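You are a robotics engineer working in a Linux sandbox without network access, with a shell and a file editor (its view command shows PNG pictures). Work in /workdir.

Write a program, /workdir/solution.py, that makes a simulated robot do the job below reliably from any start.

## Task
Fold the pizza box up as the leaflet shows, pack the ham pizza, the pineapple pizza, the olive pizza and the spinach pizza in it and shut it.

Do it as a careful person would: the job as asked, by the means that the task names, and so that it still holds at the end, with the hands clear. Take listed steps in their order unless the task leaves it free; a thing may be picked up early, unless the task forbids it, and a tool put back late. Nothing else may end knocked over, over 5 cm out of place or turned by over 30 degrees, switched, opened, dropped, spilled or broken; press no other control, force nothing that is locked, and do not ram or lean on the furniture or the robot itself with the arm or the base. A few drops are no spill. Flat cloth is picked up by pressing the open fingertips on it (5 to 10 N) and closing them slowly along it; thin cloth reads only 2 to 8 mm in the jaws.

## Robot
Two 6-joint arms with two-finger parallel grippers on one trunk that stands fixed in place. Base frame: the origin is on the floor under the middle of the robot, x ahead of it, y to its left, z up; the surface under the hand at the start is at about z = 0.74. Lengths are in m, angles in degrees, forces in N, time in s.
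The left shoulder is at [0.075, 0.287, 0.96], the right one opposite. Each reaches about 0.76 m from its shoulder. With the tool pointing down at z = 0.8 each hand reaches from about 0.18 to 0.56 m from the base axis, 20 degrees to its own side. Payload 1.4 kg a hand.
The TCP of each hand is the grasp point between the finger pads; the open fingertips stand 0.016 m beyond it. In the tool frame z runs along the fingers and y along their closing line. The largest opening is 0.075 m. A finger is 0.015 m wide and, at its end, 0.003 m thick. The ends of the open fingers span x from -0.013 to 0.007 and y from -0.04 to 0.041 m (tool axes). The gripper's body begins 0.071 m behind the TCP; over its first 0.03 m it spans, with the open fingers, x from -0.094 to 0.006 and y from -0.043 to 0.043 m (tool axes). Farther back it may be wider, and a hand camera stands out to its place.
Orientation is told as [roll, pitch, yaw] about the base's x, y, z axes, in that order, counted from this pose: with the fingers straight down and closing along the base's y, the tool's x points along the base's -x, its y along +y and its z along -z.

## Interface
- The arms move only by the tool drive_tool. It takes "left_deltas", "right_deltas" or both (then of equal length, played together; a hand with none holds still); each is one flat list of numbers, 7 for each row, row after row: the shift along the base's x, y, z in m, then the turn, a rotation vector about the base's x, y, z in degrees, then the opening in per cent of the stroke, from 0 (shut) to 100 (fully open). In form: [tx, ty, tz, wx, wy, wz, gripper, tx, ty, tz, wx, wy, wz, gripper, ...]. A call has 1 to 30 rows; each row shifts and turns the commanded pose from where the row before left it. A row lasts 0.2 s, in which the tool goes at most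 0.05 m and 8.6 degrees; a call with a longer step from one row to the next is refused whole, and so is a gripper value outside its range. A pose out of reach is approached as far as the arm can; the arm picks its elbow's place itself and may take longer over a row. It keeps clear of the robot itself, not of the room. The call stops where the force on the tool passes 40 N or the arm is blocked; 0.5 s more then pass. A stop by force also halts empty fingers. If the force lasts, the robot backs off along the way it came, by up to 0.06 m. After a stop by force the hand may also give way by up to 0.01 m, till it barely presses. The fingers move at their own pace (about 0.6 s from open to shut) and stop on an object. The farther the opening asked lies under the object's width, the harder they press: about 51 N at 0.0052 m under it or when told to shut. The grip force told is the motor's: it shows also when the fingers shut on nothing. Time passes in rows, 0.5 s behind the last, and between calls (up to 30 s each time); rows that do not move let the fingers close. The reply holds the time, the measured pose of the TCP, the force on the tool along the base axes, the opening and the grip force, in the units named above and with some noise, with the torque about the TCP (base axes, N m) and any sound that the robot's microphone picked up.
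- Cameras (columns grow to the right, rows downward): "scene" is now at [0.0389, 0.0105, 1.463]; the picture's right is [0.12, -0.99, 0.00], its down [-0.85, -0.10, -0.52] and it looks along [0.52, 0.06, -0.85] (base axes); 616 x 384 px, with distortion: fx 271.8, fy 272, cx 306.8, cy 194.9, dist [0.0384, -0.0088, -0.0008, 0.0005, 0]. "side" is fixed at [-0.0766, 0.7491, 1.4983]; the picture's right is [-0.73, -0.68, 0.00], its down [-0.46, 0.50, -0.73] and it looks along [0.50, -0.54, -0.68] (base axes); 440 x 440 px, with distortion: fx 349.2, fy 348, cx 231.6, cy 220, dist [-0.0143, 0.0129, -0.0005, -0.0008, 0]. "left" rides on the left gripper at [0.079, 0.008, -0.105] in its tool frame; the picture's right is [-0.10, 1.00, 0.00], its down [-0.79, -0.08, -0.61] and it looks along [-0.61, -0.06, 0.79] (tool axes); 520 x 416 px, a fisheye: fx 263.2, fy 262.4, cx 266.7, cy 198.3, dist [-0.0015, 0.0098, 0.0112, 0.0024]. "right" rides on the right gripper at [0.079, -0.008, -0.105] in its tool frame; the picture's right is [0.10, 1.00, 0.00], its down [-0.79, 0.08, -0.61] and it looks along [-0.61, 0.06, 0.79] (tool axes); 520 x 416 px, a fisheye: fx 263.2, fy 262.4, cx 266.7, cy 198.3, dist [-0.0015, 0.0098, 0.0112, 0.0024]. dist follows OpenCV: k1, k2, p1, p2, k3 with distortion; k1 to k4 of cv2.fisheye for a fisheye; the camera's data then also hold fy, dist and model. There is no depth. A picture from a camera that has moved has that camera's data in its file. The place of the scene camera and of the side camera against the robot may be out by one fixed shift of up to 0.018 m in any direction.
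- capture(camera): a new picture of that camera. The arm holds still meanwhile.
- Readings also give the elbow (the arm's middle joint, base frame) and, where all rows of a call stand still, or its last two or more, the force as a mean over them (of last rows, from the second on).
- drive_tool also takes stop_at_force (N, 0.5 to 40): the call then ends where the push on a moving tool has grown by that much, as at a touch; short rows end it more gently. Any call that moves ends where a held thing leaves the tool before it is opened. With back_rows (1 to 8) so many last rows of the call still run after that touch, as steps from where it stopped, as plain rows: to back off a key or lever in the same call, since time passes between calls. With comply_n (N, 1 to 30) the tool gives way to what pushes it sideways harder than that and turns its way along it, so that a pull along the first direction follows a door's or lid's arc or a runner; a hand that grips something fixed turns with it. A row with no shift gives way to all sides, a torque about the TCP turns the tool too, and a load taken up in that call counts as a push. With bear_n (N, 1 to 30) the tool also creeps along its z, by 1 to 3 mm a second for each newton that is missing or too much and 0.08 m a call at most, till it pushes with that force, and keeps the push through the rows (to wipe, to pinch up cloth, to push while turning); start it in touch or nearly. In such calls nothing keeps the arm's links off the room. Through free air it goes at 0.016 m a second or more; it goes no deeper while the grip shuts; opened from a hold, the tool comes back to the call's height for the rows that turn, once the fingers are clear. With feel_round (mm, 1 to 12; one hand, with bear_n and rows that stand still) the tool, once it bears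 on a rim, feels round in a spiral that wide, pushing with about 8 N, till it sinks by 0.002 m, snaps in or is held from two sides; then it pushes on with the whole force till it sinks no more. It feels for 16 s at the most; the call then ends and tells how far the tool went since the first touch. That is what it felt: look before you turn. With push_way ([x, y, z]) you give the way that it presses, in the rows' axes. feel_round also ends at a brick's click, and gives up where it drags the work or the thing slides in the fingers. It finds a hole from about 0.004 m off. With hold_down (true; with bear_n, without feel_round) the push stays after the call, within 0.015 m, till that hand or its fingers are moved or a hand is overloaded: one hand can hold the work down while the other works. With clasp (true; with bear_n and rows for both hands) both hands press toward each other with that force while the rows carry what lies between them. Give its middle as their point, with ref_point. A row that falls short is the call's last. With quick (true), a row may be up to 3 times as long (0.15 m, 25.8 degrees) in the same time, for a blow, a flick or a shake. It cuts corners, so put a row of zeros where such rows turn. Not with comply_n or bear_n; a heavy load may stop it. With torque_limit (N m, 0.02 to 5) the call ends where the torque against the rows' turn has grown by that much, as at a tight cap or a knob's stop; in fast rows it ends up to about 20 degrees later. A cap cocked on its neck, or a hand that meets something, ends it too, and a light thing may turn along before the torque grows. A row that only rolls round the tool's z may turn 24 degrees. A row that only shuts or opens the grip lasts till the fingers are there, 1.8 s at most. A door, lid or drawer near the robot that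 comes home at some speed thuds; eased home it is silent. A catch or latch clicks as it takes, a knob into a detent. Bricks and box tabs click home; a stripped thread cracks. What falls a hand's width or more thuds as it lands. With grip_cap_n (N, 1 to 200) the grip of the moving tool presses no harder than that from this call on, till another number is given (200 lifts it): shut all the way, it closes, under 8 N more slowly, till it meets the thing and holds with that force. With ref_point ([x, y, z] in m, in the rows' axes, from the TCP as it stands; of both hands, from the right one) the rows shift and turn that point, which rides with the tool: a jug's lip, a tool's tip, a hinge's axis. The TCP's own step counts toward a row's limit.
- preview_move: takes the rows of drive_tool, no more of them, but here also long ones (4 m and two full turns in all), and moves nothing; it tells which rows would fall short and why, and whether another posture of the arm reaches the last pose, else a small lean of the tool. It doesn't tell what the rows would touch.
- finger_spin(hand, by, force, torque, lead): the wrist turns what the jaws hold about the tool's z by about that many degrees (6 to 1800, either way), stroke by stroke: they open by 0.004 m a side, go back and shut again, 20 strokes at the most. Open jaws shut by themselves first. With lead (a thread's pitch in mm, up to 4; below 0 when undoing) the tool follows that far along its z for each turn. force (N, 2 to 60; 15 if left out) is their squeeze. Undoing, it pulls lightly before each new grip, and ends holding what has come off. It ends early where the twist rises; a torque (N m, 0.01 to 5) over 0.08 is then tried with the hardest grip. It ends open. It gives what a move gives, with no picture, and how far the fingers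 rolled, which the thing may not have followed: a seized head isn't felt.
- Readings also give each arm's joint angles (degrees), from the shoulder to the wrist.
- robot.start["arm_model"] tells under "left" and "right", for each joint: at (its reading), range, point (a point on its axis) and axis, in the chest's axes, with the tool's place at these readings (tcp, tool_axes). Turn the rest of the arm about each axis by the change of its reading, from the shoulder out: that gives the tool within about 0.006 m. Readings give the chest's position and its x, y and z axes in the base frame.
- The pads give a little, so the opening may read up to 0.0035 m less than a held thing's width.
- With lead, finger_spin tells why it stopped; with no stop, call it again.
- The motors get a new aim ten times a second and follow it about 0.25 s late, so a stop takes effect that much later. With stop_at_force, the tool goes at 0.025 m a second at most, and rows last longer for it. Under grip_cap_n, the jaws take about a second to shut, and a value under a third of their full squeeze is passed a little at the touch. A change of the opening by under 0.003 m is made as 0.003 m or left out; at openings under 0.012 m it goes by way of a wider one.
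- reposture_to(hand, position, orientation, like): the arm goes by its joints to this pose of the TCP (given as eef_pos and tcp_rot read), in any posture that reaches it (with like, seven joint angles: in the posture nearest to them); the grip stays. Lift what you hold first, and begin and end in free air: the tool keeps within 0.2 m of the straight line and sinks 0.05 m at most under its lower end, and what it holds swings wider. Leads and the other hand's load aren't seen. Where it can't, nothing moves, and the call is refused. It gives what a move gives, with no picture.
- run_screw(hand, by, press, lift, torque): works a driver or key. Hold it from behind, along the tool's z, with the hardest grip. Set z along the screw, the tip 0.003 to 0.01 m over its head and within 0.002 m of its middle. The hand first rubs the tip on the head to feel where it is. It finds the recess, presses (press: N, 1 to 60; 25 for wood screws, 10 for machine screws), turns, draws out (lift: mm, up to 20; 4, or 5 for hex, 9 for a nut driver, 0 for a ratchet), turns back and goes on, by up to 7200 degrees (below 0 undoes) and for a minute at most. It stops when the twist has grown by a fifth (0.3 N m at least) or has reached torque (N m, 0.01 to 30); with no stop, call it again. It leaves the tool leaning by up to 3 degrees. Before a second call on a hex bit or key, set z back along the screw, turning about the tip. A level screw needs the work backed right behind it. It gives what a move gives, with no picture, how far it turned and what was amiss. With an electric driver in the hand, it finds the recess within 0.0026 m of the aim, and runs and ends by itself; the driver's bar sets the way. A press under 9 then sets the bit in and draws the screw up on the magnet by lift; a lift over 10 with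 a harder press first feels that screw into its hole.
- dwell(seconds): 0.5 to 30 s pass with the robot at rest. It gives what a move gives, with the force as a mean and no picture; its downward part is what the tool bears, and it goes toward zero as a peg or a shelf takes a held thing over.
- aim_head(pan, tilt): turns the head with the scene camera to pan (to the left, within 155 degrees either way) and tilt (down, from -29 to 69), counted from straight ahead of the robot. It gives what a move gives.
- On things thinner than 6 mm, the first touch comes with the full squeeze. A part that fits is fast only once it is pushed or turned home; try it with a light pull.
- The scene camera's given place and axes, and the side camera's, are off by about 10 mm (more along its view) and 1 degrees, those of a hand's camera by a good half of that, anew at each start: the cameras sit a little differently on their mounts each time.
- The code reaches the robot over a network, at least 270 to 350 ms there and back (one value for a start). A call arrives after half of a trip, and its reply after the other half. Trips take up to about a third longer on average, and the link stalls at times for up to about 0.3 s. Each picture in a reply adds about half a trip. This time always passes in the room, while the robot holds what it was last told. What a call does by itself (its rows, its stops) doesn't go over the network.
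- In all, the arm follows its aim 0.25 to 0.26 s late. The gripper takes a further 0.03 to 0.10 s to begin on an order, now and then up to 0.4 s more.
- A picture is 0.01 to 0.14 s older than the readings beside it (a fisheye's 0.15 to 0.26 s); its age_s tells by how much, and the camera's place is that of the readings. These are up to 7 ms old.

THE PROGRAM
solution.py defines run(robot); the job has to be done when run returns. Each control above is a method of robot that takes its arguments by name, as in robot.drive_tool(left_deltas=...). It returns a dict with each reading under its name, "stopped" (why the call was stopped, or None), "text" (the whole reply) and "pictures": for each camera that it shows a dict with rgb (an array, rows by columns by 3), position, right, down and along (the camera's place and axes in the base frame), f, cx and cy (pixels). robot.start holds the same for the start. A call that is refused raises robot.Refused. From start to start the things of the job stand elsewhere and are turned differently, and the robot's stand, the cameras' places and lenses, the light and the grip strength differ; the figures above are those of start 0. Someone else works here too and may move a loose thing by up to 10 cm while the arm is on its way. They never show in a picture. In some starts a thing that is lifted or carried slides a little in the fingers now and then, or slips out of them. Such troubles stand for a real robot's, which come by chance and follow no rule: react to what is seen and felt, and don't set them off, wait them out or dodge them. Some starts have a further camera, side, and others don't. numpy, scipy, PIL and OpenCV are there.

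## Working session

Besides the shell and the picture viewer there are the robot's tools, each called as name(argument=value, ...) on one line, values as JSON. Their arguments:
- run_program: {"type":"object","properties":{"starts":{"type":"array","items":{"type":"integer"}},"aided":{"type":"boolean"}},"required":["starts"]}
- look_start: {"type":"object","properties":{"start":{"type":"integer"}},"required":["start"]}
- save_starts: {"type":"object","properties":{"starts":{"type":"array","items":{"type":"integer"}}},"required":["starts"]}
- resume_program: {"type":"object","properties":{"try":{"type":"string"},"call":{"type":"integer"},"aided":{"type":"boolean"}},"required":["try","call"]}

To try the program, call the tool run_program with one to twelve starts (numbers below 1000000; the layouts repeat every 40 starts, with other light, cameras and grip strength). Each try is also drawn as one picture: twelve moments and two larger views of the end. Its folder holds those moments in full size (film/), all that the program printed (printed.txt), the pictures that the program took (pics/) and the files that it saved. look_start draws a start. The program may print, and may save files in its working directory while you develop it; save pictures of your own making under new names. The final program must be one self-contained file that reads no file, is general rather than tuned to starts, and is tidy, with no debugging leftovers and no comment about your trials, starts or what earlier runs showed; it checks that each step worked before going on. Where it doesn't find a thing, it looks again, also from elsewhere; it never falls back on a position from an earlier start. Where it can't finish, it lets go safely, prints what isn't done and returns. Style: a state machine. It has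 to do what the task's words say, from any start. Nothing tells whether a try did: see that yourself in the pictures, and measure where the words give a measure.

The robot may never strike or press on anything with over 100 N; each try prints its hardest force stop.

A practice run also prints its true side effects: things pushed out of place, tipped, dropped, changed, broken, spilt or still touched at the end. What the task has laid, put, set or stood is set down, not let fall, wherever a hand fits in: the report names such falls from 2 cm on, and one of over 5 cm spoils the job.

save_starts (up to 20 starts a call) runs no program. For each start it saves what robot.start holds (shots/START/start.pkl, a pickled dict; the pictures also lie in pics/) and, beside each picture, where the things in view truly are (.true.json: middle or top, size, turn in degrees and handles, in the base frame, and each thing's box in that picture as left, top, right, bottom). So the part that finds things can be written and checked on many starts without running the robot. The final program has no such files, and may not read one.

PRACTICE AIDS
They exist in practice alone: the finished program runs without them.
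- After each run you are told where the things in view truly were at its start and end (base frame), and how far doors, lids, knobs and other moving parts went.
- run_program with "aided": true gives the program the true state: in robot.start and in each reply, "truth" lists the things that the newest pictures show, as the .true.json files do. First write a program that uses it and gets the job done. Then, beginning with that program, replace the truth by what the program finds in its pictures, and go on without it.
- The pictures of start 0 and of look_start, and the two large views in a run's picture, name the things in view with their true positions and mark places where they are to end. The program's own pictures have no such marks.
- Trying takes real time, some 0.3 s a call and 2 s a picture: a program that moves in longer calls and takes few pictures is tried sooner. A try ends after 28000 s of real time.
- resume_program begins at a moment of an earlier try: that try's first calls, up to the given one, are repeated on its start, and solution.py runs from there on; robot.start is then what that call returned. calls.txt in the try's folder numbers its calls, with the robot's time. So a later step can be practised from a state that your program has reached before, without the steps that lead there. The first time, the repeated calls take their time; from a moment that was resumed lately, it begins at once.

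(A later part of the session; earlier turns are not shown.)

run_program(starts=[48,54,67,45,46,47,50,51,53,55], aided=true)

```text
start 48: the program ran to its end; ended at 150 s after 70 calls; force stops 0; side effects: none; picture: runs/078_start48/film.png
truly, at the start (base frame, m): pizza box middle [0.388, 0.05, 0.741], turned -82.0 degrees; ham pizza middle [0.509, -0.243, 0.759], turned -66.0 degrees; pizza box inside top [0.39, 0.05, 0.743], turned -82.0 degrees; pineapple pizza middle [0.473, -0.161, 0.759], turned 4.0 degrees; olive pizza middle [0.427, -0.279, 0.759], turned 74.0 degrees; spinach pizza middle [0.391, -0.197, 0.759], turned 144.0 degrees; pizza box front wall middle [0.276, 0.034, 0.741], turned to -0.0 degrees (shut 90.0, open 0.0); pizza box wall top middle [0.249, 0.031, 0.741], turned to -0.0 degrees (shut 90.0, open 0.0); pizza box inner wall middle [0.222, 0.027, 0.741], turned to 0.0 degrees (shut 90.0, open 0.0); pizza box left front ear middle [0.258, 0.151, 0.741], turned to -0.0 degrees (shut 90.0, open 0.0); pizza box right front ear middle [0.291, -0.083, 0.741], turned to -0.0 degrees (shut 90.0, open 0.0); pizza box left side middle [0.372, 0.167, 0.741], turned to 0.0 degrees (shut 90.0, open 0.0); small beech board middle [0.45, -0.22, 0.745], turned -66.0 degrees; pizza box right side middle [0.404, -0.067, 0.741], turned to 0.0 degrees (shut 90.0, open 0.0); pizza box back wall middle [0.5, 0.066, 0.741], turned to -0.0 degrees (shut 90.0, open 0.0); pizza box left back ear middle [0.484, 0.182, 0.741], turned to 0.0 degrees (shut 90.0, open 0.0)
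truly, at the end (base frame, m): pizza box middle [0.392, 0.044, 0.741], turned -82.0 degrees; ham pizza middle [0.509, -0.243, 0.759], turned -66.0 degrees; pizza box inside top [0.394, 0.045, 0.743], turned -82.0 degrees; pineapple pizza middle [0.473, -0.161, 0.759], turned 4.0 degrees; olive pizza middle [0.427, -0.279, 0.759], turned 74.0 degrees; spinach pizza middle [0.391, -0.197, 0.759], turned 144.0 degrees; pizza box left side middle [0.379, 0.14, 0.766], turned to 84.2 degrees (shut 90.0, open 0.0); pizza box left back ear middle [0.491, 0.155, 0.765], turned to -0.1 degrees (shut 90.0, open 0.0); pizza box left front ear middle [0.265, 0.124, 0.765], turned to -0.0 degrees (shut 90.0, open 0.0); pizza box back wall middle [0.504, 0.06, 0.742], turned to 0.0 degrees (shut 90.0, open 0.0); pizza box front wall middle [0.28, 0.029, 0.742], turned to 0.0 degrees (shut 90.0, open 0.0); pizza box left lid wing middle [0.6, 0.182, 0.742], turned to 0.0 degrees (shut 90.0, open 0.0); pizza box wall top middle [0.253, 0.025, 0.742], turned to 0.0 degrees (shut 90.0, open 0.0); pizza box inner wall middle [0.226, 0.021, 0.742], turned to -0.0 degrees (shut 90.0, open 0.0); pizza box lid middle [0.611, 0.075, 0.742], turned to -0.0 degrees (shut 90.0, open 0.0); pizza box right side middle [0.408, -0.073, 0.742], turned to 0.0 degrees (shut 90.0, open 0.0)
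truly, parts that move: pizza box front wall turns from 90 (shut) to 0 (open) degrees: -0 at the start, -0 to 0.3 on the way, 0 at the end; pizza box wall top turns from 90 (shut) to 0 (open) degrees: -0 at the start, -0 to -0 on the way, 0 at the end; pizza box inner wall turns from 90 (shut) to 0 (open) degrees: 0 at the start, 0 to 0 on the way, -0 at the end; pizza box left front ear turns from 90 (shut) to 0 (open) degrees: -0 at the start, -11.7 to -0 on the way, -0 at the end; pizza box right front ear turns from 90 (shut) to 0 (open) degrees: -0 at the start, -0 to -0 on the way, -0 at the end; pizza box left side turns from 90 (shut) to 0 (open) degrees: 0 at the start, 0 to 141.7 on the way, 84.2 at the end; pizza box right side turns from 90 (shut) to 0 (open) degrees: 0 at the start, 0 to 0 on the way, 0 at the end; pizza box back wall turns from 90 (shut) to 0 (open) degrees: -0 at the start, -0 to 0.2 on the way, 0 at the end

start 54: the program ran to its end; ended at 218 s after 101 calls; force stops 1, the hardest at 40 N; side effects: none; picture: runs/078_start54/film.png
truly, at the start (base frame, m): pizza box middle [0.369, 0.044, 0.741], turned -71.0 degrees; ham pizza middle [0.454, -0.258, 0.759], turned -70.0 degrees; pizza box inside top [0.37, 0.044, 0.743], turned -71.0 degrees; pineapple pizza middle [0.423, -0.174, 0.759], turned 0.0 degrees; olive pizza middle [0.37, -0.289, 0.759], turned 70.0 degrees; spinach pizza middle [0.338, -0.205, 0.759], turned 140.0 degrees; pizza box front wall middle [0.262, 0.007, 0.741], turned to -0.0 degrees (shut 90.0, open 0.0); pizza box wall top middle [0.236, -0.002, 0.741], turned to -0.0 degrees (shut 90.0, open 0.0); pizza box inner wall middle [0.21, -0.011, 0.741], turned to 0.0 degrees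 (shut 90.0, open 0.0); pizza box left front ear middle [0.221, 0.118, 0.741], turned to -0.0 degrees (shut 90.0, open 0.0); pizza box left side middle [0.33, 0.155, 0.741], turned to 0.0 degrees (shut 90.0, open 0.0); pizza box right front ear middle [0.299, -0.105, 0.741], turned to -0.0 degrees (shut 90.0, open 0.0); pizza box right side middle [0.407, -0.068, 0.741], turned to 0.0 degrees (shut 90.0, open 0.0); small beech board middle [0.396, -0.232, 0.745], turned -70.0 degrees; pizza box back wall middle [0.476, 0.081, 0.741], turned to -0.0 degrees (shut 90.0, open 0.0); pizza box left back ear middle [0.437, 0.192, 0.741], turned to 0.0 degrees (shut 90.0, open 0.0)
truly, at the end (base frame, m): pizza box middle [0.371, 0.045, 0.741], turned -72.0 degrees; ham pizza middle [0.454, -0.258, 0.759], turned -70.0 degrees; pizza box inside top [0.372, 0.046, 0.743], turned -72.0 degrees; pineapple pizza middle [0.423, -0.174, 0.759], turned 0.0 degrees; olive pizza middle [0.37, -0.289, 0.759], turned 70.0 degrees; spinach pizza middle [0.338, -0.205, 0.759], turned 140.0 degrees; pizza box left side middle [0.34, 0.137, 0.766], turned to 84.6 degrees (shut 90.0, open 0.0); pizza box left back ear middle [0.447, 0.173, 0.765], turned to -0.6 degrees (shut 90.0, open 0.0); pizza box left front ear middle [0.231, 0.1, 0.765], turned to -0.7 degrees (shut 90.0, open 0.0); pizza box back wall middle [0.478, 0.081, 0.742], turned to 0.0 degrees (shut 90.0, open 0.0); pizza box front wall middle [0.263, 0.009, 0.742], turned to 0.1 degrees (shut 90.0, open 0.0); pizza box left lid wing middle [0.549, 0.219, 0.742], turned to 0.0 degrees (shut 90.0, open 0.0); pizza box wall top middle [0.237, 0.001, 0.742], turned to -0.1 degrees (shut 90.0, open 0.0); pizza box inner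 wall middle [0.212, -0.008, 0.742], turned to -0.0 degrees (shut 90.0, open 0.0); pizza box lid middle [0.58, 0.115, 0.742], turned to -0.0 degrees (shut 90.0, open 0.0); pizza box right side middle [0.408, -0.067, 0.742], turned to 0.0 degrees (shut 90.0, open 0.0)
truly, parts that move: pizza box front wall turns from 90 (shut) to 0 (open) degrees: -0 at the start, -0 to 0.5 on the way, 0.1 at the end; pizza box wall top turns from 90 (shut) to 0 (open) degrees: -0 at the start, -0.1 to -0 on the way, -0.1 at the end; pizza box inner wall turns from 90 (shut) to 0 (open) degrees: 0 at the start, 0 to 0 on the way, -0 at the end; pizza box left front ear turns from 90 (shut) to 0 (open) degrees: -0 at the start, -12.9 to -0 on the way, -0.7 at the end; pizza box left side turns from 90 (shut) to 0 (open) degrees: 0 at the start, 0 to 142.2 on the way, 84.6 at the end; pizza box right front ear turns from 90 (shut) to 0 (open) degrees: -0 at the start, -0 to -0 on the way, -0 at the end; pizza box right side turns from 90 (shut) to 0 (open) degrees: 0 at the start, 0 to 0 on the way, 0 at the end; pizza box back wall turns from 90 (shut) to 0 (open) degrees: -0 at the start, -0 to 0.2 on the way, 0 at the end

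start 67: the program ran to its end; ended at 156 s after 70 calls; force stops 0; side effects: none; picture: runs/078_start67/film.png
truly, at the start (base frame, m): pizza box middle [0.392, 0.043, 0.741], turned -78.0 degrees; ham pizza middle [0.436, -0.268, 0.759], turned -159.0 degrees; pizza box inside top [0.394, 0.043, 0.743], turned -78.0 degrees; pineapple pizza middle [0.52, -0.235, 0.759], turned -89.0 degrees; olive pizza middle [0.403, -0.184, 0.759], turned -19.0 degrees; spinach pizza middle [0.487, -0.151, 0.759], turned 51.0 degrees; pizza box front wall middle [0.281, 0.02, 0.741], turned to -0.0 degrees (shut 90.0, open 0.0); pizza box wall top middle [0.254, 0.014, 0.741], turned to -0.0 degrees (shut 90.0, open 0.0); pizza box inner wall middle [0.228, 0.009, 0.741], turned to 0.0 degrees (shut 90.0, open 0.0); pizza box right front ear middle [0.303, -0.096, 0.741], turned to -0.0 degrees (shut 90.0, open 0.0); small beech board middle [0.461, -0.21, 0.745], turned -159.0 degrees; pizza box left front ear middle [0.256, 0.135, 0.741], turned to -0.0 degrees (shut 90.0, open 0.0); pizza box right side middle [0.416, -0.073, 0.741], turned to 0.0 degrees (shut 90.0, open 0.0); pizza box left side middle [0.368, 0.159, 0.741], turned to 0.0 degrees (shut 90.0, open 0.0); pizza box back wall middle [0.503, 0.066, 0.741], turned to -0.0 degrees (shut 90.0, open 0.0); pizza box right back ear middle [0.526, -0.05, 0.741], turned to 0.0 degrees (shut 90.0, open 0.0)
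truly, at the end (base frame, m): pizza box middle [0.397, 0.037, 0.741], turned -78.0 degrees; ham pizza middle [0.436, -0.268, 0.759], turned -159.0 degrees; pizza box inside top [0.399, 0.037, 0.743], turned -78.0 degrees; pineapple pizza middle [0.52, -0.235, 0.759], turned -89.0 degrees; olive pizza middle [0.403, -0.184, 0.759], turned -19.0 degrees; spinach pizza middle [0.487, -0.151, 0.759], turned 51.0 degrees; pizza box left side middle [0.377, 0.131, 0.766], turned to 84.1 degrees (shut 90.0, open 0.0); pizza box left back ear middle [0.488, 0.155, 0.765], turned to 0.4 degrees (shut 90.0, open 0.0); pizza box left front ear middle [0.265, 0.107, 0.765], turned to 0.4 degrees (shut 90.0, open 0.0); pizza box back wall middle [0.508, 0.061, 0.742], turned to 0.0 degrees (shut 90.0, open 0.0); pizza box front wall middle [0.287, 0.013, 0.742], turned to 0.0 degrees (shut 90.0, open 0.0); pizza box wall top middle [0.26, 0.008, 0.742], turned to -0.0 degrees (shut 90.0, open 0.0); pizza box left lid wing middle [0.594, 0.19, 0.742], turned to 0.1 degrees (shut 90.0, open 0.0); pizza box inner wall middle [0.234, 0.002, 0.742], turned to -0.0 degrees (shut 90.0, open 0.0); pizza box lid middle [0.614, 0.083, 0.742], turned to -0.0 degrees (shut 90.0, open 0.0); pizza box right side middle [0.422, -0.079, 0.742], turned to 0.1 degrees (shut 90.0, open 0.0)
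truly, parts that move: pizza box front wall turns from 90 (shut) to 0 (open) degrees: -0 at the start, -0 to 0.3 on the way, 0 at the end; pizza box wall top turns from 90 (shut) to 0 (open) degrees: -0 at the start, -0 to -0 on the way, -0 at the end; pizza box inner wall turns from 90 (shut) to 0 (open) degrees: 0 at the start, 0 to 0 on the way, -0 at the end; pizza box right front ear turns from 90 (shut) to 0 (open) degrees: -0 at the start, -0 to -0 on the way, -0 at the end; pizza box left front ear turns from 90 (shut) to 0 (open) degrees: -0 at the start, -11 to 0.4 on the way, 0.4 at the end; pizza box right side turns from 90 (shut) to 0 (open) degrees: 0 at the start, 0 to 0.1 on the way, 0.1 at the end; pizza box left side turns from 90 (shut) to 0 (open) degrees: 0 at the start, 0 to 141.3 on the way, 84.1 at the end; pizza box back wall turns from 90 (shut) to 0 (open) degrees: -0 at the start, -0 to 0.2 on the way, 0 at the end

start 45: the program ran to its end; ended at 294 s after 180 calls; force stops 0; side effects: mini pizza3 broken; picture: runs/078_start45/film.png
truly, at the start (base frame, m): pizza box middle [0.323, 0.174, 0.741], turned -99.0 degrees; ham pizza middle [0.399, -0.183, 0.759], turned -102.0 degrees; pizza box inside top [0.325, 0.174, 0.743], turned -99.0 degrees; pineapple pizza middle [0.418, -0.095, 0.759], turned -32.0 degrees; olive pizza middle [0.311, -0.165, 0.759], turned 38.0 degrees; spinach pizza middle [0.33, -0.077, 0.759], turned 108.0 degrees; pizza box right side middle [0.304, 0.057, 0.741], turned to 0.0 degrees (shut 90.0, open 0.0); pizza box back wall middle [0.435, 0.156, 0.741], turned to -0.0 degrees (shut 90.0, open 0.0); pizza box right back ear middle [0.416, 0.039, 0.741], turned to 0.0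 degrees (shut 90.0, open 0.0); pizza box front wall middle [0.211, 0.192, 0.741], turned to -0.0 degrees (shut 90.0, open 0.0); pizza box right front ear middle [0.191, 0.076, 0.741], turned to -0.0 degrees (shut 90.0, open 0.0); pizza box wall top middle [0.184, 0.196, 0.741], turned to -0.0 degrees (shut 90.0, open 0.0); pizza box left side middle [0.342, 0.291, 0.741], turned to 0.0 degrees (shut 90.0, open 0.0); pizza box inner wall middle [0.158, 0.201, 0.741], turned to -0.0 degrees (shut 90.0, open 0.0); small beech board middle [0.365, -0.13, 0.745], turned -102.0 degrees; pizza box left back ear middle [0.453, 0.272, 0.741], turned to 0.0 degrees (shut 90.0, open 0.0)
truly, at the end (base frame, m): pizza box middle [0.323, 0.174, 0.741], turned -99.0 degrees; ham pizza middle [0.397, -0.185, 0.759], turned -103.0 degrees; pizza box inside top [0.325, 0.174, 0.743], turned -99.0 degrees; pineapple pizza middle [0.415, -0.097, 0.759], turned -34.0 degrees; olive pizza middle [0.313, -0.167, 0.759], turned 39.0 degrees; spinach pizza middle [0.322, -0.079, 0.759], turned 107.0 degrees; small beech board middle [0.365, -0.13, 0.745], turned -102.0 degrees; pizza box right back ear middle [0.416, 0.039, 0.741], turned to 0.0 degrees (shut 90.0, open 0.0); pizza box right lid wing middle [0.527, 0.031, 0.741], turned to 0.0 degrees (shut 90.0, open 0.0); pizza box right side middle [0.304, 0.057, 0.741], turned to 0.0 degrees (shut 90.0, open 0.0); pizza box back wall middle [0.435, 0.156, 0.741], turned to -0.0 degrees (shut 90.0, open 0.0); pizza box lid middle [0.542, 0.139, 0.741], turned to 0.0 degrees (shut 90.0, open 0.0); pizza box right front ear middle [0.191, 0.076, 0.741], turned to -0.0 degrees (shut 90.0, open 0.0); pizza box left front ear middle [0.228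, 0.309, 0.741], turned to -0.0 degrees (shut 90.0, open 0.0); pizza box lid flap middle [0.644, 0.122, 0.741], turned to 0.0 degrees (shut 90.0, open 0.0); napkin middle [0.536, -0.398, 0.759], its own corners [[0.519, -0.476, 0.741], [0.457, -0.378, 0.741], [0.628, -0.301, 0.741], [0.66, -0.479, 0.741]], 32% lying open
truly, parts that move: pizza box right side turns from 90 (shut) to 0 (open) degrees: 0 at the start, 0 to 0 on the way, 0 at the end; pizza box back wall turns from 90 (shut) to 0 (open) degrees: -0 at the start, -0 to -0 on the way, -0 at the end; pizza box right back ear turns from 90 (shut) to 0 (open) degrees: 0 at the start, 0 to 0 on the way, 0 at the end; pizza box front wall turns from 90 (shut) to 0 (open) degrees: -0 at the start, -0 to -0 on the way, -0 at the end; pizza box right front ear turns from 90 (shut) to 0 (open) degrees: -0 at the start, -0 to -0 on the way, -0 at the end; pizza box wall top turns from 90 (shut) to 0 (open) degrees: -0 at the start, -0 to -0 on the way, -0 at the end; pizza box left side turns from 90 (shut) to 0 (open) degrees: 0 at the start, 0 to 0 on the way, 0 at the end; pizza box inner wall turns from 90 (shut) to 0 (open) degrees: -0 at the start, -0 to -0 on the way, -0 at the end

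start 46: the program ran to its end; ended at 288 s after 180 calls; force stops 0; side effects: none; picture: runs/078_start46/film.png
truly, at the start (base frame, m): pizza box middle [0.352, 0.187, 0.741], turned -95.0 degrees; ham pizza middle [0.447, -0.138, 0.759], turned -77.0 degrees; pizza box inside top [0.353, 0.186, 0.743], turned -95.0 degrees; pineapple pizza middle [0.426, -0.051, 0.759], turned -7.0 degrees; olive pizza middle [0.36, -0.159, 0.759], turned 63.0 degrees; spinach pizza middle [0.339, -0.072, 0.759], turned 133.0 degrees; pizza box right side middle [0.342, 0.069, 0.741], turned to 0.0 degrees (shut 90.0, open 0.0); pizza box right front ear middle [0.227, 0.078, 0.741], turned to -0.0 degrees (shut 90.0, open 0.0); pizza box front wall middle [0.239, 0.196, 0.741], turned to -0.0 degrees (shut 90.0, open 0.0); pizza box wall top middle [0.211, 0.198, 0.741], turned to -0.0 degrees (shut 90.0, open 0.0); pizza box inner wall middle [0.185, 0.2, 0.741], turned to 0.0 degrees (shut 90.0, open 0.0); pizza box right back ear middle [0.454, 0.06, 0.741], turned to 0.0 degrees (shut 90.0, open 0.0); pizza box back wall middle [0.464, 0.177, 0.741], turned to -0.0 degrees (shut 90.0, open 0.0); pizza box left side middle [0.361, 0.304, 0.741], turned to 0.0 degrees (shut 90.0, open 0.0); small beech board middle [0.393, -0.105, 0.745], turned -77.0 degrees; pizza box left front ear middle [0.247, 0.314, 0.741], turned to -0.0 degrees (shut 90.0, open 0.0)
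truly, at the end (base frame, m): pizza box middle [0.352, 0.187, 0.741], turned -95.0 degrees; ham pizza middle [0.44, -0.142, 0.759], turned -76.0 degrees; pizza box inside top [0.353, 0.186, 0.743], turned -95.0 degrees; pineapple pizza middle [0.421, -0.053, 0.759], turned -6.0 degrees; olive pizza middle [0.354, -0.162, 0.759], turned 65.0 degrees; spinach pizza middle [0.335, -0.073, 0.759], turned 135.0 degrees; small beech board middle [0.393, -0.105, 0.745], turned -77.0 degrees; pizza box right back ear middle [0.454, 0.06, 0.741], turned to 0.0 degrees (shut 90.0, open 0.0); pizza box right side middle [0.342, 0.069, 0.741], turned to 0.0 degrees (shut 90.0, open 0.0); pizza box right lid wing middle [0.566, 0.06, 0.741], turned to 0.0 degrees (shut 90.0, open 0.0); pizza box back wall middle [0.464, 0.177, 0.741], turned to -0.0 degrees (shut 90.0, open 0.0); pizza box right front ear middle [0.227, 0.078, 0.741], turned to -0.0 degrees (shut 90.0, open 0.0); pizza box lid middle [0.572, 0.169, 0.741], turned to 0.0 degrees (shut 90.0, open 0.0); pizza box left front ear middle [0.247, 0.314, 0.741], turned to -0.0 degrees (shut 90.0, open 0.0); pizza box front wall middle [0.239, 0.196, 0.741], turned to -0.0 degrees (shut 90.0, open 0.0); pizza box left side middle [0.361, 0.304, 0.741], turned to 0.0 degrees (shut 90.0, open 0.0)
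truly, parts that move: pizza box right side turns from 90 (shut) to 0 (open) degrees: 0 at the start, 0 to 0 on the way, 0 at the end; pizza box right front ear turns from 90 (shut) to 0 (open) degrees: -0 at the start, -0 to -0 on the way, -0 at the end; pizza box front wall turns from 90 (shut) to 0 (open) degrees: -0 at the start, -0 to -0 on the way, -0 at the end; pizza box wall top turns from 90 (shut) to 0 (open) degrees: -0 at the start, -0 to -0 on the way, -0 at the end; pizza box inner wall turns from 90 (shut) to 0 (open) degrees: 0 at the start, 0 to 0 on the way, 0 at the end; pizza box right back ear turns from 90 (shut) to 0 (open) degrees: 0 at the start, 0 to 0 on the way, 0 at the end; pizza box back wall turns from 90 (shut) to 0 (open) degrees: -0 at the start, -0 to -0 on the way, -0 at the end; pizza box left side turns from 90 (shut) to 0 (open) degrees: 0 at the start, 0 to 0 on the way, 0 at the end

start 47: the program ran to its end; ended at 277 s after 180 calls; force stops 0; side effects: none; picture: runs/078_start47/film.png
truly, at the start (base frame, m): pizza box middle [0.293, 0.25, 0.741], turned -96.0 degrees; ham pizza middle [0.468, -0.016, 0.759], turned 41.0 degrees; pizza box inside top [0.295, 0.249, 0.743], turned -96.0 degrees; pineapple pizza middle [0.401, -0.075, 0.759], turned 111.0 degrees; olive pizza middle [0.527, -0.083, 0.759], turned -179.0 degrees; spinach pizza middle [0.46, -0.142, 0.759], turned -109.0 degrees; pizza box back wall middle [0.406, 0.237, 0.741], turned to -0.0 degrees (shut 90.0, open 0.0); pizza box right side middle [0.28, 0.132, 0.741], turned to 0.0 degrees (shut 90.0, open 0.0); pizza box right back ear middle [0.392, 0.12, 0.741], turned to 0.0 degrees (shut 90.0, open 0.0); pizza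 box left side middle [0.306, 0.367, 0.741], turned to 0.0 degrees (shut 90.0, open 0.0); pizza box front wall middle [0.181, 0.262, 0.741], turned to -0.0 degrees (shut 90.0, open 0.0); pizza box left back ear middle [0.418, 0.354, 0.741], turned to 0.0 degrees (shut 90.0, open 0.0); pizza box lid middle [0.513, 0.225, 0.741], turned to 0.0 degrees (shut 90.0, open 0.0); pizza box right front ear middle [0.166, 0.145, 0.741], turned to -0.0 degrees (shut 90.0, open 0.0); pizza box right lid wing middle [0.504, 0.117, 0.741], turned to 0.0 degrees (shut 90.0, open 0.0); pizza box wall top middle [0.153, 0.265, 0.741], turned to -0.0 degrees (shut 90.0, open 0.0)
truly, at the end (base frame, m): pizza box middle [0.293, 0.25, 0.741], turned -96.0 degrees; ham pizza middle [0.462, -0.018, 0.759], turned 42.0 degrees; pizza box inside top [0.295, 0.249, 0.743], turned -96.0 degrees; pineapple pizza middle [0.404, -0.075, 0.759], turned 111.0 degrees; olive pizza middle [0.522, -0.087, 0.759], turned -179.0 degrees; spinach pizza middle [0.462, -0.144, 0.759], turned -109.0 degrees; small beech board middle [0.464, -0.079, 0.745], turned 41.0 degrees; pizza box right lid wing middle [0.504, 0.117, 0.741], turned to 0.0 degrees (shut 90.0, open 0.0); pizza box right back ear middle [0.392, 0.12, 0.741], turned to 0.0 degrees (shut 90.0, open 0.0); napkin middle [0.536, -0.348, 0.759], its own corners [[0.519, -0.426, 0.741], [0.457, -0.328, 0.741], [0.627, -0.251, 0.741], [0.66, -0.429, 0.741]], 32% lying open; pizza box left front ear middle [0.192, 0.38, 0.741], turned to -0.0 degrees (shut 90.0, open 0.0); pizza box left side middle [0.306, 0.367, 0.741], turned to 0.0 degrees (shut 90.0, open 0.0); pizza box lid middle [0.513, 0.225, 0.741], turned to 0.0 degrees (shut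 90.0, open 0.0); pizza box lid flap middle [0.616, 0.214, 0.741], turned to 0.0 degrees (shut 90.0, open 0.0); pizza box front wall middle [0.181, 0.262, 0.741], turned to -0.0 degrees (shut 90.0, open 0.0); pizza box wall top middle [0.153, 0.265, 0.741], turned to -0.0 degrees (shut 90.0, open 0.0)
truly, parts that move: pizza box back wall turns from 90 (shut) to 0 (open) degrees: -0 at the start, -0 to -0 on the way, -0 at the end; pizza box right side turns from 90 (shut) to 0 (open) degrees: 0 at the start, 0 to 0 on the way, 0 at the end; pizza box right back ear turns from 90 (shut) to 0 (open) degrees: 0 at the start, 0 to 0 on the way, 0 at the end; pizza box left side turns from 90 (shut) to 0 (open) degrees: 0 at the start, 0 to 0 on the way, 0 at the end; pizza box front wall turns from 90 (shut) to 0 (open) degrees: -0 at the start, -0 to -0 on the way, -0 at the end; pizza box left back ear turns from 90 (shut) to 0 (open) degrees: 0 at the start, 0 to 0 on the way, 0 at the end; pizza box lid turns from 90 (shut) to 0 (open) degrees: 0 at the start, 0 to 0 on the way, 0 at the end; pizza box right front ear turns from 90 (shut) to 0 (open) degrees: -0 at the start, -0 to -0 on the way, -0 at the end

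start 50: the program ran to its end; ended at 301 s after 181 calls; force stops 0; side effects: none; picture: runs/078_start50/film.png
truly, at the start (base frame, m): pizza box middle [0.345, 0.14, 0.741], turned -117.0 degrees; ham pizza middle [0.301, -0.166, 0.759], turned 91.0 degrees; pizza box inside top [0.347, 0.14, 0.743], turned -117.0 degrees; pineapple pizza middle [0.302, -0.256, 0.759], turned 161.0 degrees; olive pizza middle [0.391, -0.165, 0.759], turned -129.0 degrees; spinach pizza middle [0.392, -0.255, 0.759], turned -59.0 degrees; pizza box right side middle [0.291, 0.035, 0.741], turned to 0.0 degrees (shut 90.0, open 0.0); pizza box right back ear middle [0.391, -0.016, 0.741], turned to 0.0 degrees (shut 90.0, open 0.0); pizza box back wall middle [0.446, 0.088, 0.741], turned to -0.0 degrees (shut 90.0, open 0.0); pizza box front wall middle [0.244, 0.192, 0.741], turned to -0.0 degrees (shut 90.0, open 0.0); pizza box right front ear middle [0.189, 0.088, 0.741], turned to -0.0 degrees (shut 90.0, open 0.0); small beech board middle [0.346, -0.21, 0.745], turned 91.0 degrees; pizza box wall top middle [0.22, 0.205, 0.741], turned to -0.0 degrees (shut 90.0, open 0.0); pizza box left side middle [0.399, 0.245, 0.741], turned to 0.0 degrees (shut 90.0, open 0.0); pizza box inner wall middle [0.196, 0.217, 0.741], turned to 0.0 degrees (shut 90.0, open 0.0); pizza box left back ear middle [0.499, 0.193, 0.741], turned to 0.0 degrees (shut 90.0, open 0.0)
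truly, at the end (base frame, m): pizza box middle [0.345, 0.14, 0.741], turned -117.0 degrees; ham pizza middle [0.286, -0.176, 0.759], turned 90.0 degrees; pizza box inside top [0.347, 0.14, 0.743], turned -117.0 degrees; pineapple pizza middle [0.352, -0.205, 0.758], turned 160.0 degrees; olive pizza middle [0.385, -0.166, 0.759], turned -128.0 degrees; spinach pizza middle [0.386, -0.258, 0.759], turned -60.0 degrees; small beech board middle [0.346, -0.21, 0.745], turned 91.0 degrees; pizza box right lid wing middle [0.495, -0.059, 0.741], turned to 0.0 degrees (shut 90.0, open 0.0); pizza box right back ear middle [0.391, -0.016, 0.741], turned to 0.0 degrees (shut 90.0, open 0.0); pizza box right side middle [0.291, 0.035, 0.741], turned to 0.0 degrees (shut 90.0, open 0.0); pizza box lid middle [0.542, 0.039, 0.741], turned to 0.0 degrees (shut 90.0, open 0.0); pizza box back wall middle [0.446, 0.088, 0.741], turned to -0.0 degrees (shut 90.0, open 0.0); pizza box lid flap middle [0.634, -0.009, 0.741], turned to 0.0 degrees (shut 90.0, open 0.0); pizza box left front ear middle [0.297, 0.298, 0.741], turned to -0.0 degrees (shut 90.0, open 0.0); napkin middle [0.536, -0.448, 0.759], its own corners [[0.519, -0.526, 0.741], [0.457, -0.428, 0.741], [0.627, -0.351, 0.741], [0.66, -0.529, 0.741]], 32% lying open; pizza box right front ear middle [0.189, 0.088, 0.741], turned to -0.0 degrees (shut 90.0, open 0.0)
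truly, parts that move: pizza box right side turns from 90 (shut) to 0 (open) degrees: 0 at the start, 0 to 0 on the way, 0 at the end; pizza box right back ear turns from 90 (shut) to 0 (open) degrees: 0 at the start, 0 to 0 on the way, 0 at the end; pizza box back wall turns from 90 (shut) to 0 (open) degrees: -0 at the start, -0 to -0 on the way, -0 at the end; pizza box front wall turns from 90 (shut) to 0 (open) degrees: -0 at the start, -0 to -0 on the way, -0 at the end; pizza box right front ear turns from 90 (shut) to 0 (open) degrees: -0 at the start, -0 to -0 on the way, -0 at the end; pizza box wall top turns from 90 (shut) to 0 (open) degrees: -0 at the start, -0 to -0 on the way, -0 at the end; pizza box left side turns from 90 (shut) to 0 (open) degrees: 0 at the start, 0 to 0 on the way, 0 at the end; pizza box inner wall turns from 90 (shut) to 0 (open) degrees: 0 at the start, 0 to 0 on the way, 0 at the end

start 51: the program ran to its end; ended at 287 s after 180 calls; force stops 0; side effects: mini pizza4 broken; picture: runs/078_start51/film.png
truly, at the start (base frame, m): pizza box middle [0.374, 0.179, 0.741], turned -106.0 degrees; ham pizza middle [0.341, -0.124, 0.759], turned 92.0 degrees; pizza box inside top [0.376, 0.179, 0.743], turned -106.0 degrees; pineapple pizza middle [0.344, -0.214, 0.759], turned 162.0 degrees; olive pizza middle [0.431, -0.121, 0.759], turned -128.0 degrees; spinach pizza middle [0.434, -0.21, 0.759], turned -58.0 degrees; pizza box right side middle [0.342, 0.066, 0.741], turned to 0.0 degrees (shut 90.0, open 0.0); pizza box right front ear middle [0.231, 0.098, 0.741], turned to -0.0 degrees (shut 90.0, open 0.0); pizza box front wall middle [0.265, 0.211, 0.741], turned to -0.0 degrees (shut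 90.0, open 0.0); pizza box wall top middle [0.239, 0.218, 0.741], turned to -0.0 degrees (shut 90.0, open 0.0); pizza box inner wall middle [0.213, 0.226, 0.741], turned to 0.0 degrees (shut 90.0, open 0.0); pizza box right back ear middle [0.45, 0.035, 0.741], turned to 0.0 degrees (shut 90.0, open 0.0); pizza box back wall middle [0.483, 0.148, 0.741], turned to -0.0 degrees (shut 90.0, open 0.0); small beech board middle [0.387, -0.167, 0.745], turned 92.0 degrees; pizza box left side middle [0.407, 0.293, 0.741], turned to 0.0 degrees (shut 90.0, open 0.0); pizza box left front ear middle [0.296, 0.324, 0.741], turned to -0.0 degrees (shut 90.0, open 0.0)
truly, at the end (base frame, m): pizza box middle [0.374, 0.179, 0.741], turned -106.0 degrees; ham pizza middle [0.336, -0.127, 0.759], turned 93.0 degrees; pizza box inside top [0.376, 0.179, 0.743], turned -106.0 degrees; pineapple pizza middle [0.341, -0.217, 0.759], turned 163.0 degrees; olive pizza middle [0.423, -0.122, 0.759], turned -127.0 degrees; spinach pizza middle [0.437, -0.214, 0.759], turned -58.0 degrees; small beech board middle [0.388, -0.167, 0.745], turned 92.0 degrees; napkin middle [0.536, -0.398, 0.759], its own corners [[0.519, -0.476, 0.741], [0.457, -0.378, 0.741], [0.627, -0.301, 0.741], [0.66, -0.479, 0.741]], 32% lying open; pizza box right back ear middle [0.45, 0.035, 0.741], turned to 0.0 degrees (shut 90.0, open 0.0); pizza box left front ear middle [0.296, 0.324, 0.741], turned to -0.0 degrees (shut 90.0, open 0.0); pizza box right side middle [0.342, 0.066, 0.741], turned to 0.0 degrees (shut 90.0, open 0.0); pizza box right lid wing middle [0.56, 0.013, 0.741], turned to 0.0 degrees (shut 90.0, open 0.0); pizza box left side middle [0.407, 0.293, 0.741], turned to 0.0 degrees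 (shut 90.0, open 0.0); pizza box inner wall middle [0.213, 0.226, 0.741], turned to 0.0 degrees (shut 90.0, open 0.0); pizza box right front ear middle [0.231, 0.098, 0.741], turned to -0.0 degrees (shut 90.0, open 0.0); pizza box wall top middle [0.239, 0.218, 0.741], turned to -0.0 degrees (shut 90.0, open 0.0)
truly, parts that move: pizza box right side turns from 90 (shut) to 0 (open) degrees: 0 at the start, 0 to 0 on the way, 0 at the end; pizza box right front ear turns from 90 (shut) to 0 (open) degrees: -0 at the start, -0 to -0 on the way, -0 at the end; pizza box front wall turns from 90 (shut) to 0 (open) degrees: -0 at the start, -0 to -0 on the way, -0 at the end; pizza box wall top turns from 90 (shut) to 0 (open) degrees: -0 at the start, -0 to -0 on the way, -0 at the end; pizza box inner wall turns from 90 (shut) to 0 (open) degrees: 0 at the start, 0 to 0 on the way, 0 at the end; pizza box right back ear turns from 90 (shut) to 0 (open) degrees: 0 at the start, 0 to 0 on the way, 0 at the end; pizza box back wall turns from 90 (shut) to 0 (open) degrees: -0 at the start, -0 to -0 on the way, -0 at the end; pizza box left side turns from 90 (shut) to 0 (open) degrees: 0 at the start, 0 to 0 on the way, 0 at the end

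start 53: the program ran to its end; ended at 278 s after 180 calls; force stops 0; side effects: mini pizza3 broken; picture: runs/078_start53/film.png
truly, at the start (base frame, m): pizza box middle [0.342, 0.167, 0.741], turned -100.0 degrees; ham pizza middle [0.433, -0.068, 0.759], turned -16.0 degrees; pizza box inside top [0.343, 0.167, 0.743], turned -100.0 degrees; pineapple pizza middle [0.347, -0.044, 0.759], turned 54.0 degrees; olive pizza middle [0.409, -0.154, 0.759], turned 124.0 degrees; spinach pizza middle [0.323, -0.13, 0.759], turned -166.0 degrees; pizza box right side middle [0.321, 0.051, 0.741], turned to 0.0 degrees (shut 90.0, open 0.0); pizza box right front ear middle [0.207, 0.072, 0.741], turned to -0.0 degrees (shut 90.0, open 0.0); pizza box front wall middle [0.23, 0.188, 0.741], turned to -0.0 degrees (shut 90.0, open 0.0); pizza box right back ear middle [0.431, 0.031, 0.741], turned to 0.0 degrees (shut 90.0, open 0.0); pizza box back wall middle [0.453, 0.147, 0.741], turned to -0.0 degrees (shut 90.0, open 0.0); small beech board middle [0.378, -0.099, 0.745], turned -16.0 degrees; pizza box wall top middle [0.203, 0.192, 0.741], turned to -0.0 degrees (shut 90.0, open 0.0); pizza box inner wall middle [0.177, 0.197, 0.741], turned to 0.0 degrees (shut 90.0, open 0.0); pizza box left side middle [0.363, 0.283, 0.741], turned to 0.0 degrees (shut 90.0, open 0.0); pizza box left front ear middle [0.25, 0.304, 0.741], turned to -0.0 degrees (shut 90.0, open 0.0)
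truly, at the end (base frame, m): pizza box middle [0.342, 0.167, 0.741], turned -100.0 degrees; ham pizza middle [0.43, -0.071, 0.759], turned -16.0 degrees; pizza box inside top [0.343, 0.167, 0.743], turned -100.0 degrees; pineapple pizza middle [0.339, -0.049, 0.759], turned 54.0 degrees; olive pizza middle [0.408, -0.159, 0.759], turned 124.0 degrees; spinach pizza middle [0.314, -0.136, 0.759], turned -165.0 degrees; small beech board middle [0.378, -0.099, 0.745], turned -16.0 degrees; pizza box right side middle [0.321, 0.051, 0.741], turned to 0.0 degrees (shut 90.0, open 0.0); pizza box right back ear middle [0.431, 0.031, 0.741], turned to 0.0 degrees (shut 90.0, open 0.0); pizza box right front ear middle [0.207, 0.072, 0.741], turned to -0.0 degrees (shut 90.0, open 0.0); pizza box right lid wing middle [0.543, 0.021, 0.741], turned to 0.0 degrees (shut 90.0, open 0.0); pizza box left front ear middle [0.25, 0.304, 0.741], turned to -0.0 degrees (shut 90.0, open 0.0); pizza box back wall middle [0.453, 0.147, 0.741], turned to -0.0 degrees (shut 90.0, open 0.0); pizza box left side middle [0.363, 0.283, 0.741], turned to 0.0 degrees (shut 90.0, open 0.0); pizza box front wall middle [0.23, 0.188, 0.741], turned to -0.0 degrees (shut 90.0, open 0.0); napkin middle [0.536, -0.398, 0.759], its own corners [[0.519, -0.476, 0.741], [0.457, -0.378, 0.741], [0.627, -0.301, 0.741], [0.66, -0.479, 0.741]], 32% lying open
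truly, parts that move: pizza box right side turns from 90 (shut) to 0 (open) degrees: 0 at the start, 0 to 0 on the way, 0 at the end; pizza box right front ear turns from 90 (shut) to 0 (open) degrees: -0 at the start, -0 to -0 on the way, -0 at the end; pizza box front wall turns from 90 (shut) to 0 (open) degrees: -0 at the start, -0 to -0 on the way, -0 at the end; pizza box right back ear turns from 90 (shut) to 0 (open) degrees: 0 at the start, 0 to 0 on the way, 0 at the end; pizza box back wall turns from 90 (shut) to 0 (open) degrees: -0 at the start, -0 to -0 on the way, -0 at the end; pizza box wall top turns from 90 (shut) to 0 (open) degrees: -0 at the start, -0 to -0 on the way, -0 at the end; pizza box inner wall turns from 90 (shut) to 0 (open) degrees: 0 at the start, 0 to 0 on the way, 0 at the end; pizza box left side turns from 90 (shut) to 0 (open) degrees: 0 at the start, 0 to 0 on the way, 0 at the end

start 55: the program ran to its end; ended at 310 s after 184 calls; force stops 0; side effects: mini pizza1 broken; picture: runs/078_start55/film.png
truly, at the start (base frame, m): pizza box middle [0.431, 0.226, 0.741], turned -83.0 degrees; ham pizza middle [0.362, -0.055, 0.759], turned 98.0 degrees; pizza box inside top [0.433, 0.226, 0.743], turned -83.0 degrees; pineapple pizza middle [0.374, -0.145, 0.759], turned 168.0 degrees; olive pizza middle [0.452, -0.043, 0.759], turned -122.0 degrees; spinach pizza middle [0.464, -0.133, 0.759], turned -52.0 degrees; pizza box front wall middle [0.319, 0.211, 0.741], turned to -0.0 degrees (shut 90.0, open 0.0); pizza box right front ear middle [0.332, 0.094, 0.741], turned to -0.0 degrees (shut 90.0, open 0.0); pizza box wall top middle [0.292, 0.208, 0.741], turned to -0.0 degrees (shut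 90.0, open 0.0); pizza box inner wall middle [0.265, 0.204, 0.741], turned to 0.0 degrees (shut 90.0, open 0.0); pizza box right side middle [0.446, 0.109, 0.741], turned to 0.0 degrees (shut 90.0, open 0.0); pizza box left front ear middle [0.302, 0.328, 0.741], turned to -0.0 degrees (shut 90.0, open 0.0); small beech board middle [0.413, -0.094, 0.745], turned 98.0 degrees; pizza box left side middle [0.416, 0.343, 0.741], turned to 0.0 degrees (shut 90.0, open 0.0); pizza box back wall middle [0.543, 0.24, 0.741], turned to -0.0 degrees (shut 90.0, open 0.0); pizza box right back ear middle [0.558, 0.123, 0.741], turned to 0.0 degrees (shut 90.0, open 0.0)
truly, at the end (base frame, m): pizza box middle [0.431, 0.226, 0.741], turned -83.0 degrees; ham pizza middle [0.366, -0.051, 0.759], turned 99.0 degrees; pizza box inside top [0.433, 0.226, 0.743], turned -83.0 degrees; pineapple pizza middle [0.369, -0.148, 0.759], turned 169.0 degrees; olive pizza middle [0.45, -0.045, 0.759], turned -123.0 degrees; spinach pizza middle [0.463, -0.133, 0.759], turned -52.0 degrees; small beech board middle [0.413, -0.094, 0.745], turned 98.0 degrees; pizza box right front ear middle [0.332, 0.094, 0.742], turned to 0.0 degrees (shut 90.0, open 0.0); pizza box right side middle [0.446, 0.109, 0.742], turned to 0.1 degrees (shut 90.0, open 0.0); pizza box left front ear middle [0.302, 0.328, 0.742], turned to 0.0 degrees (shut 90.0, open 0.0); napkin middle [0.586, -0.348, 0.759], its own corners [[0.569, -0.426, 0.741], [0.507, -0.328, 0.741], [0.677, -0.251, 0.741], [0.71, -0.429, 0.741]], 32% lying open; pizza box right back ear middle [0.558, 0.123, 0.742], turned to 0.1 degrees (shut 90.0, open 0.0); pizza box left side middle [0.416, 0.343, 0.742], turned to 0.0 degrees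 (shut 90.0, open 0.0); pizza box inner wall middle [0.265, 0.204, 0.742], turned to -0.0 degrees (shut 90.0, open 0.0); pizza box wall top middle [0.291, 0.208, 0.742], turned to -0.0 degrees (shut 90.0, open 0.0); pizza box front wall middle [0.319, 0.211, 0.742], turned to 0.0 degrees (shut 90.0, open 0.0)
truly, parts that move: pizza box front wall turns from 90 (shut) to 0 (open) degrees: -0 at the start, -0 to -0 on the way, 0 at the end; pizza box right front ear turns from 90 (shut) to 0 (open) degrees: -0 at the start, -0 to -0 on the way, 0 at the end; pizza box wall top turns from 90 (shut) to 0 (open) degrees: -0 at the start, -0 to -0 on the way, -0 at the end; pizza box inner wall turns from 90 (shut) to 0 (open) degrees: 0 at the start, 0 to 0 on the way, -0 at the end; pizza box right side turns from 90 (shut) to 0 (open) degrees: 0 at the start, 0 to 0.1 on the way, 0.1 at the end; pizza box left front ear turns from 90 (shut) to 0 (open) degrees: -0 at the start, -0 to -0 on the way, 0 at the end; pizza box left side turns from 90 (shut) to 0 (open) degrees: 0 at the start, 0 to 0 on the way, 0 at the end; pizza box back wall turns from 90 (shut) to 0 (open) degrees: -0 at the start, -0 to -0 on the way, 0 at the end
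```

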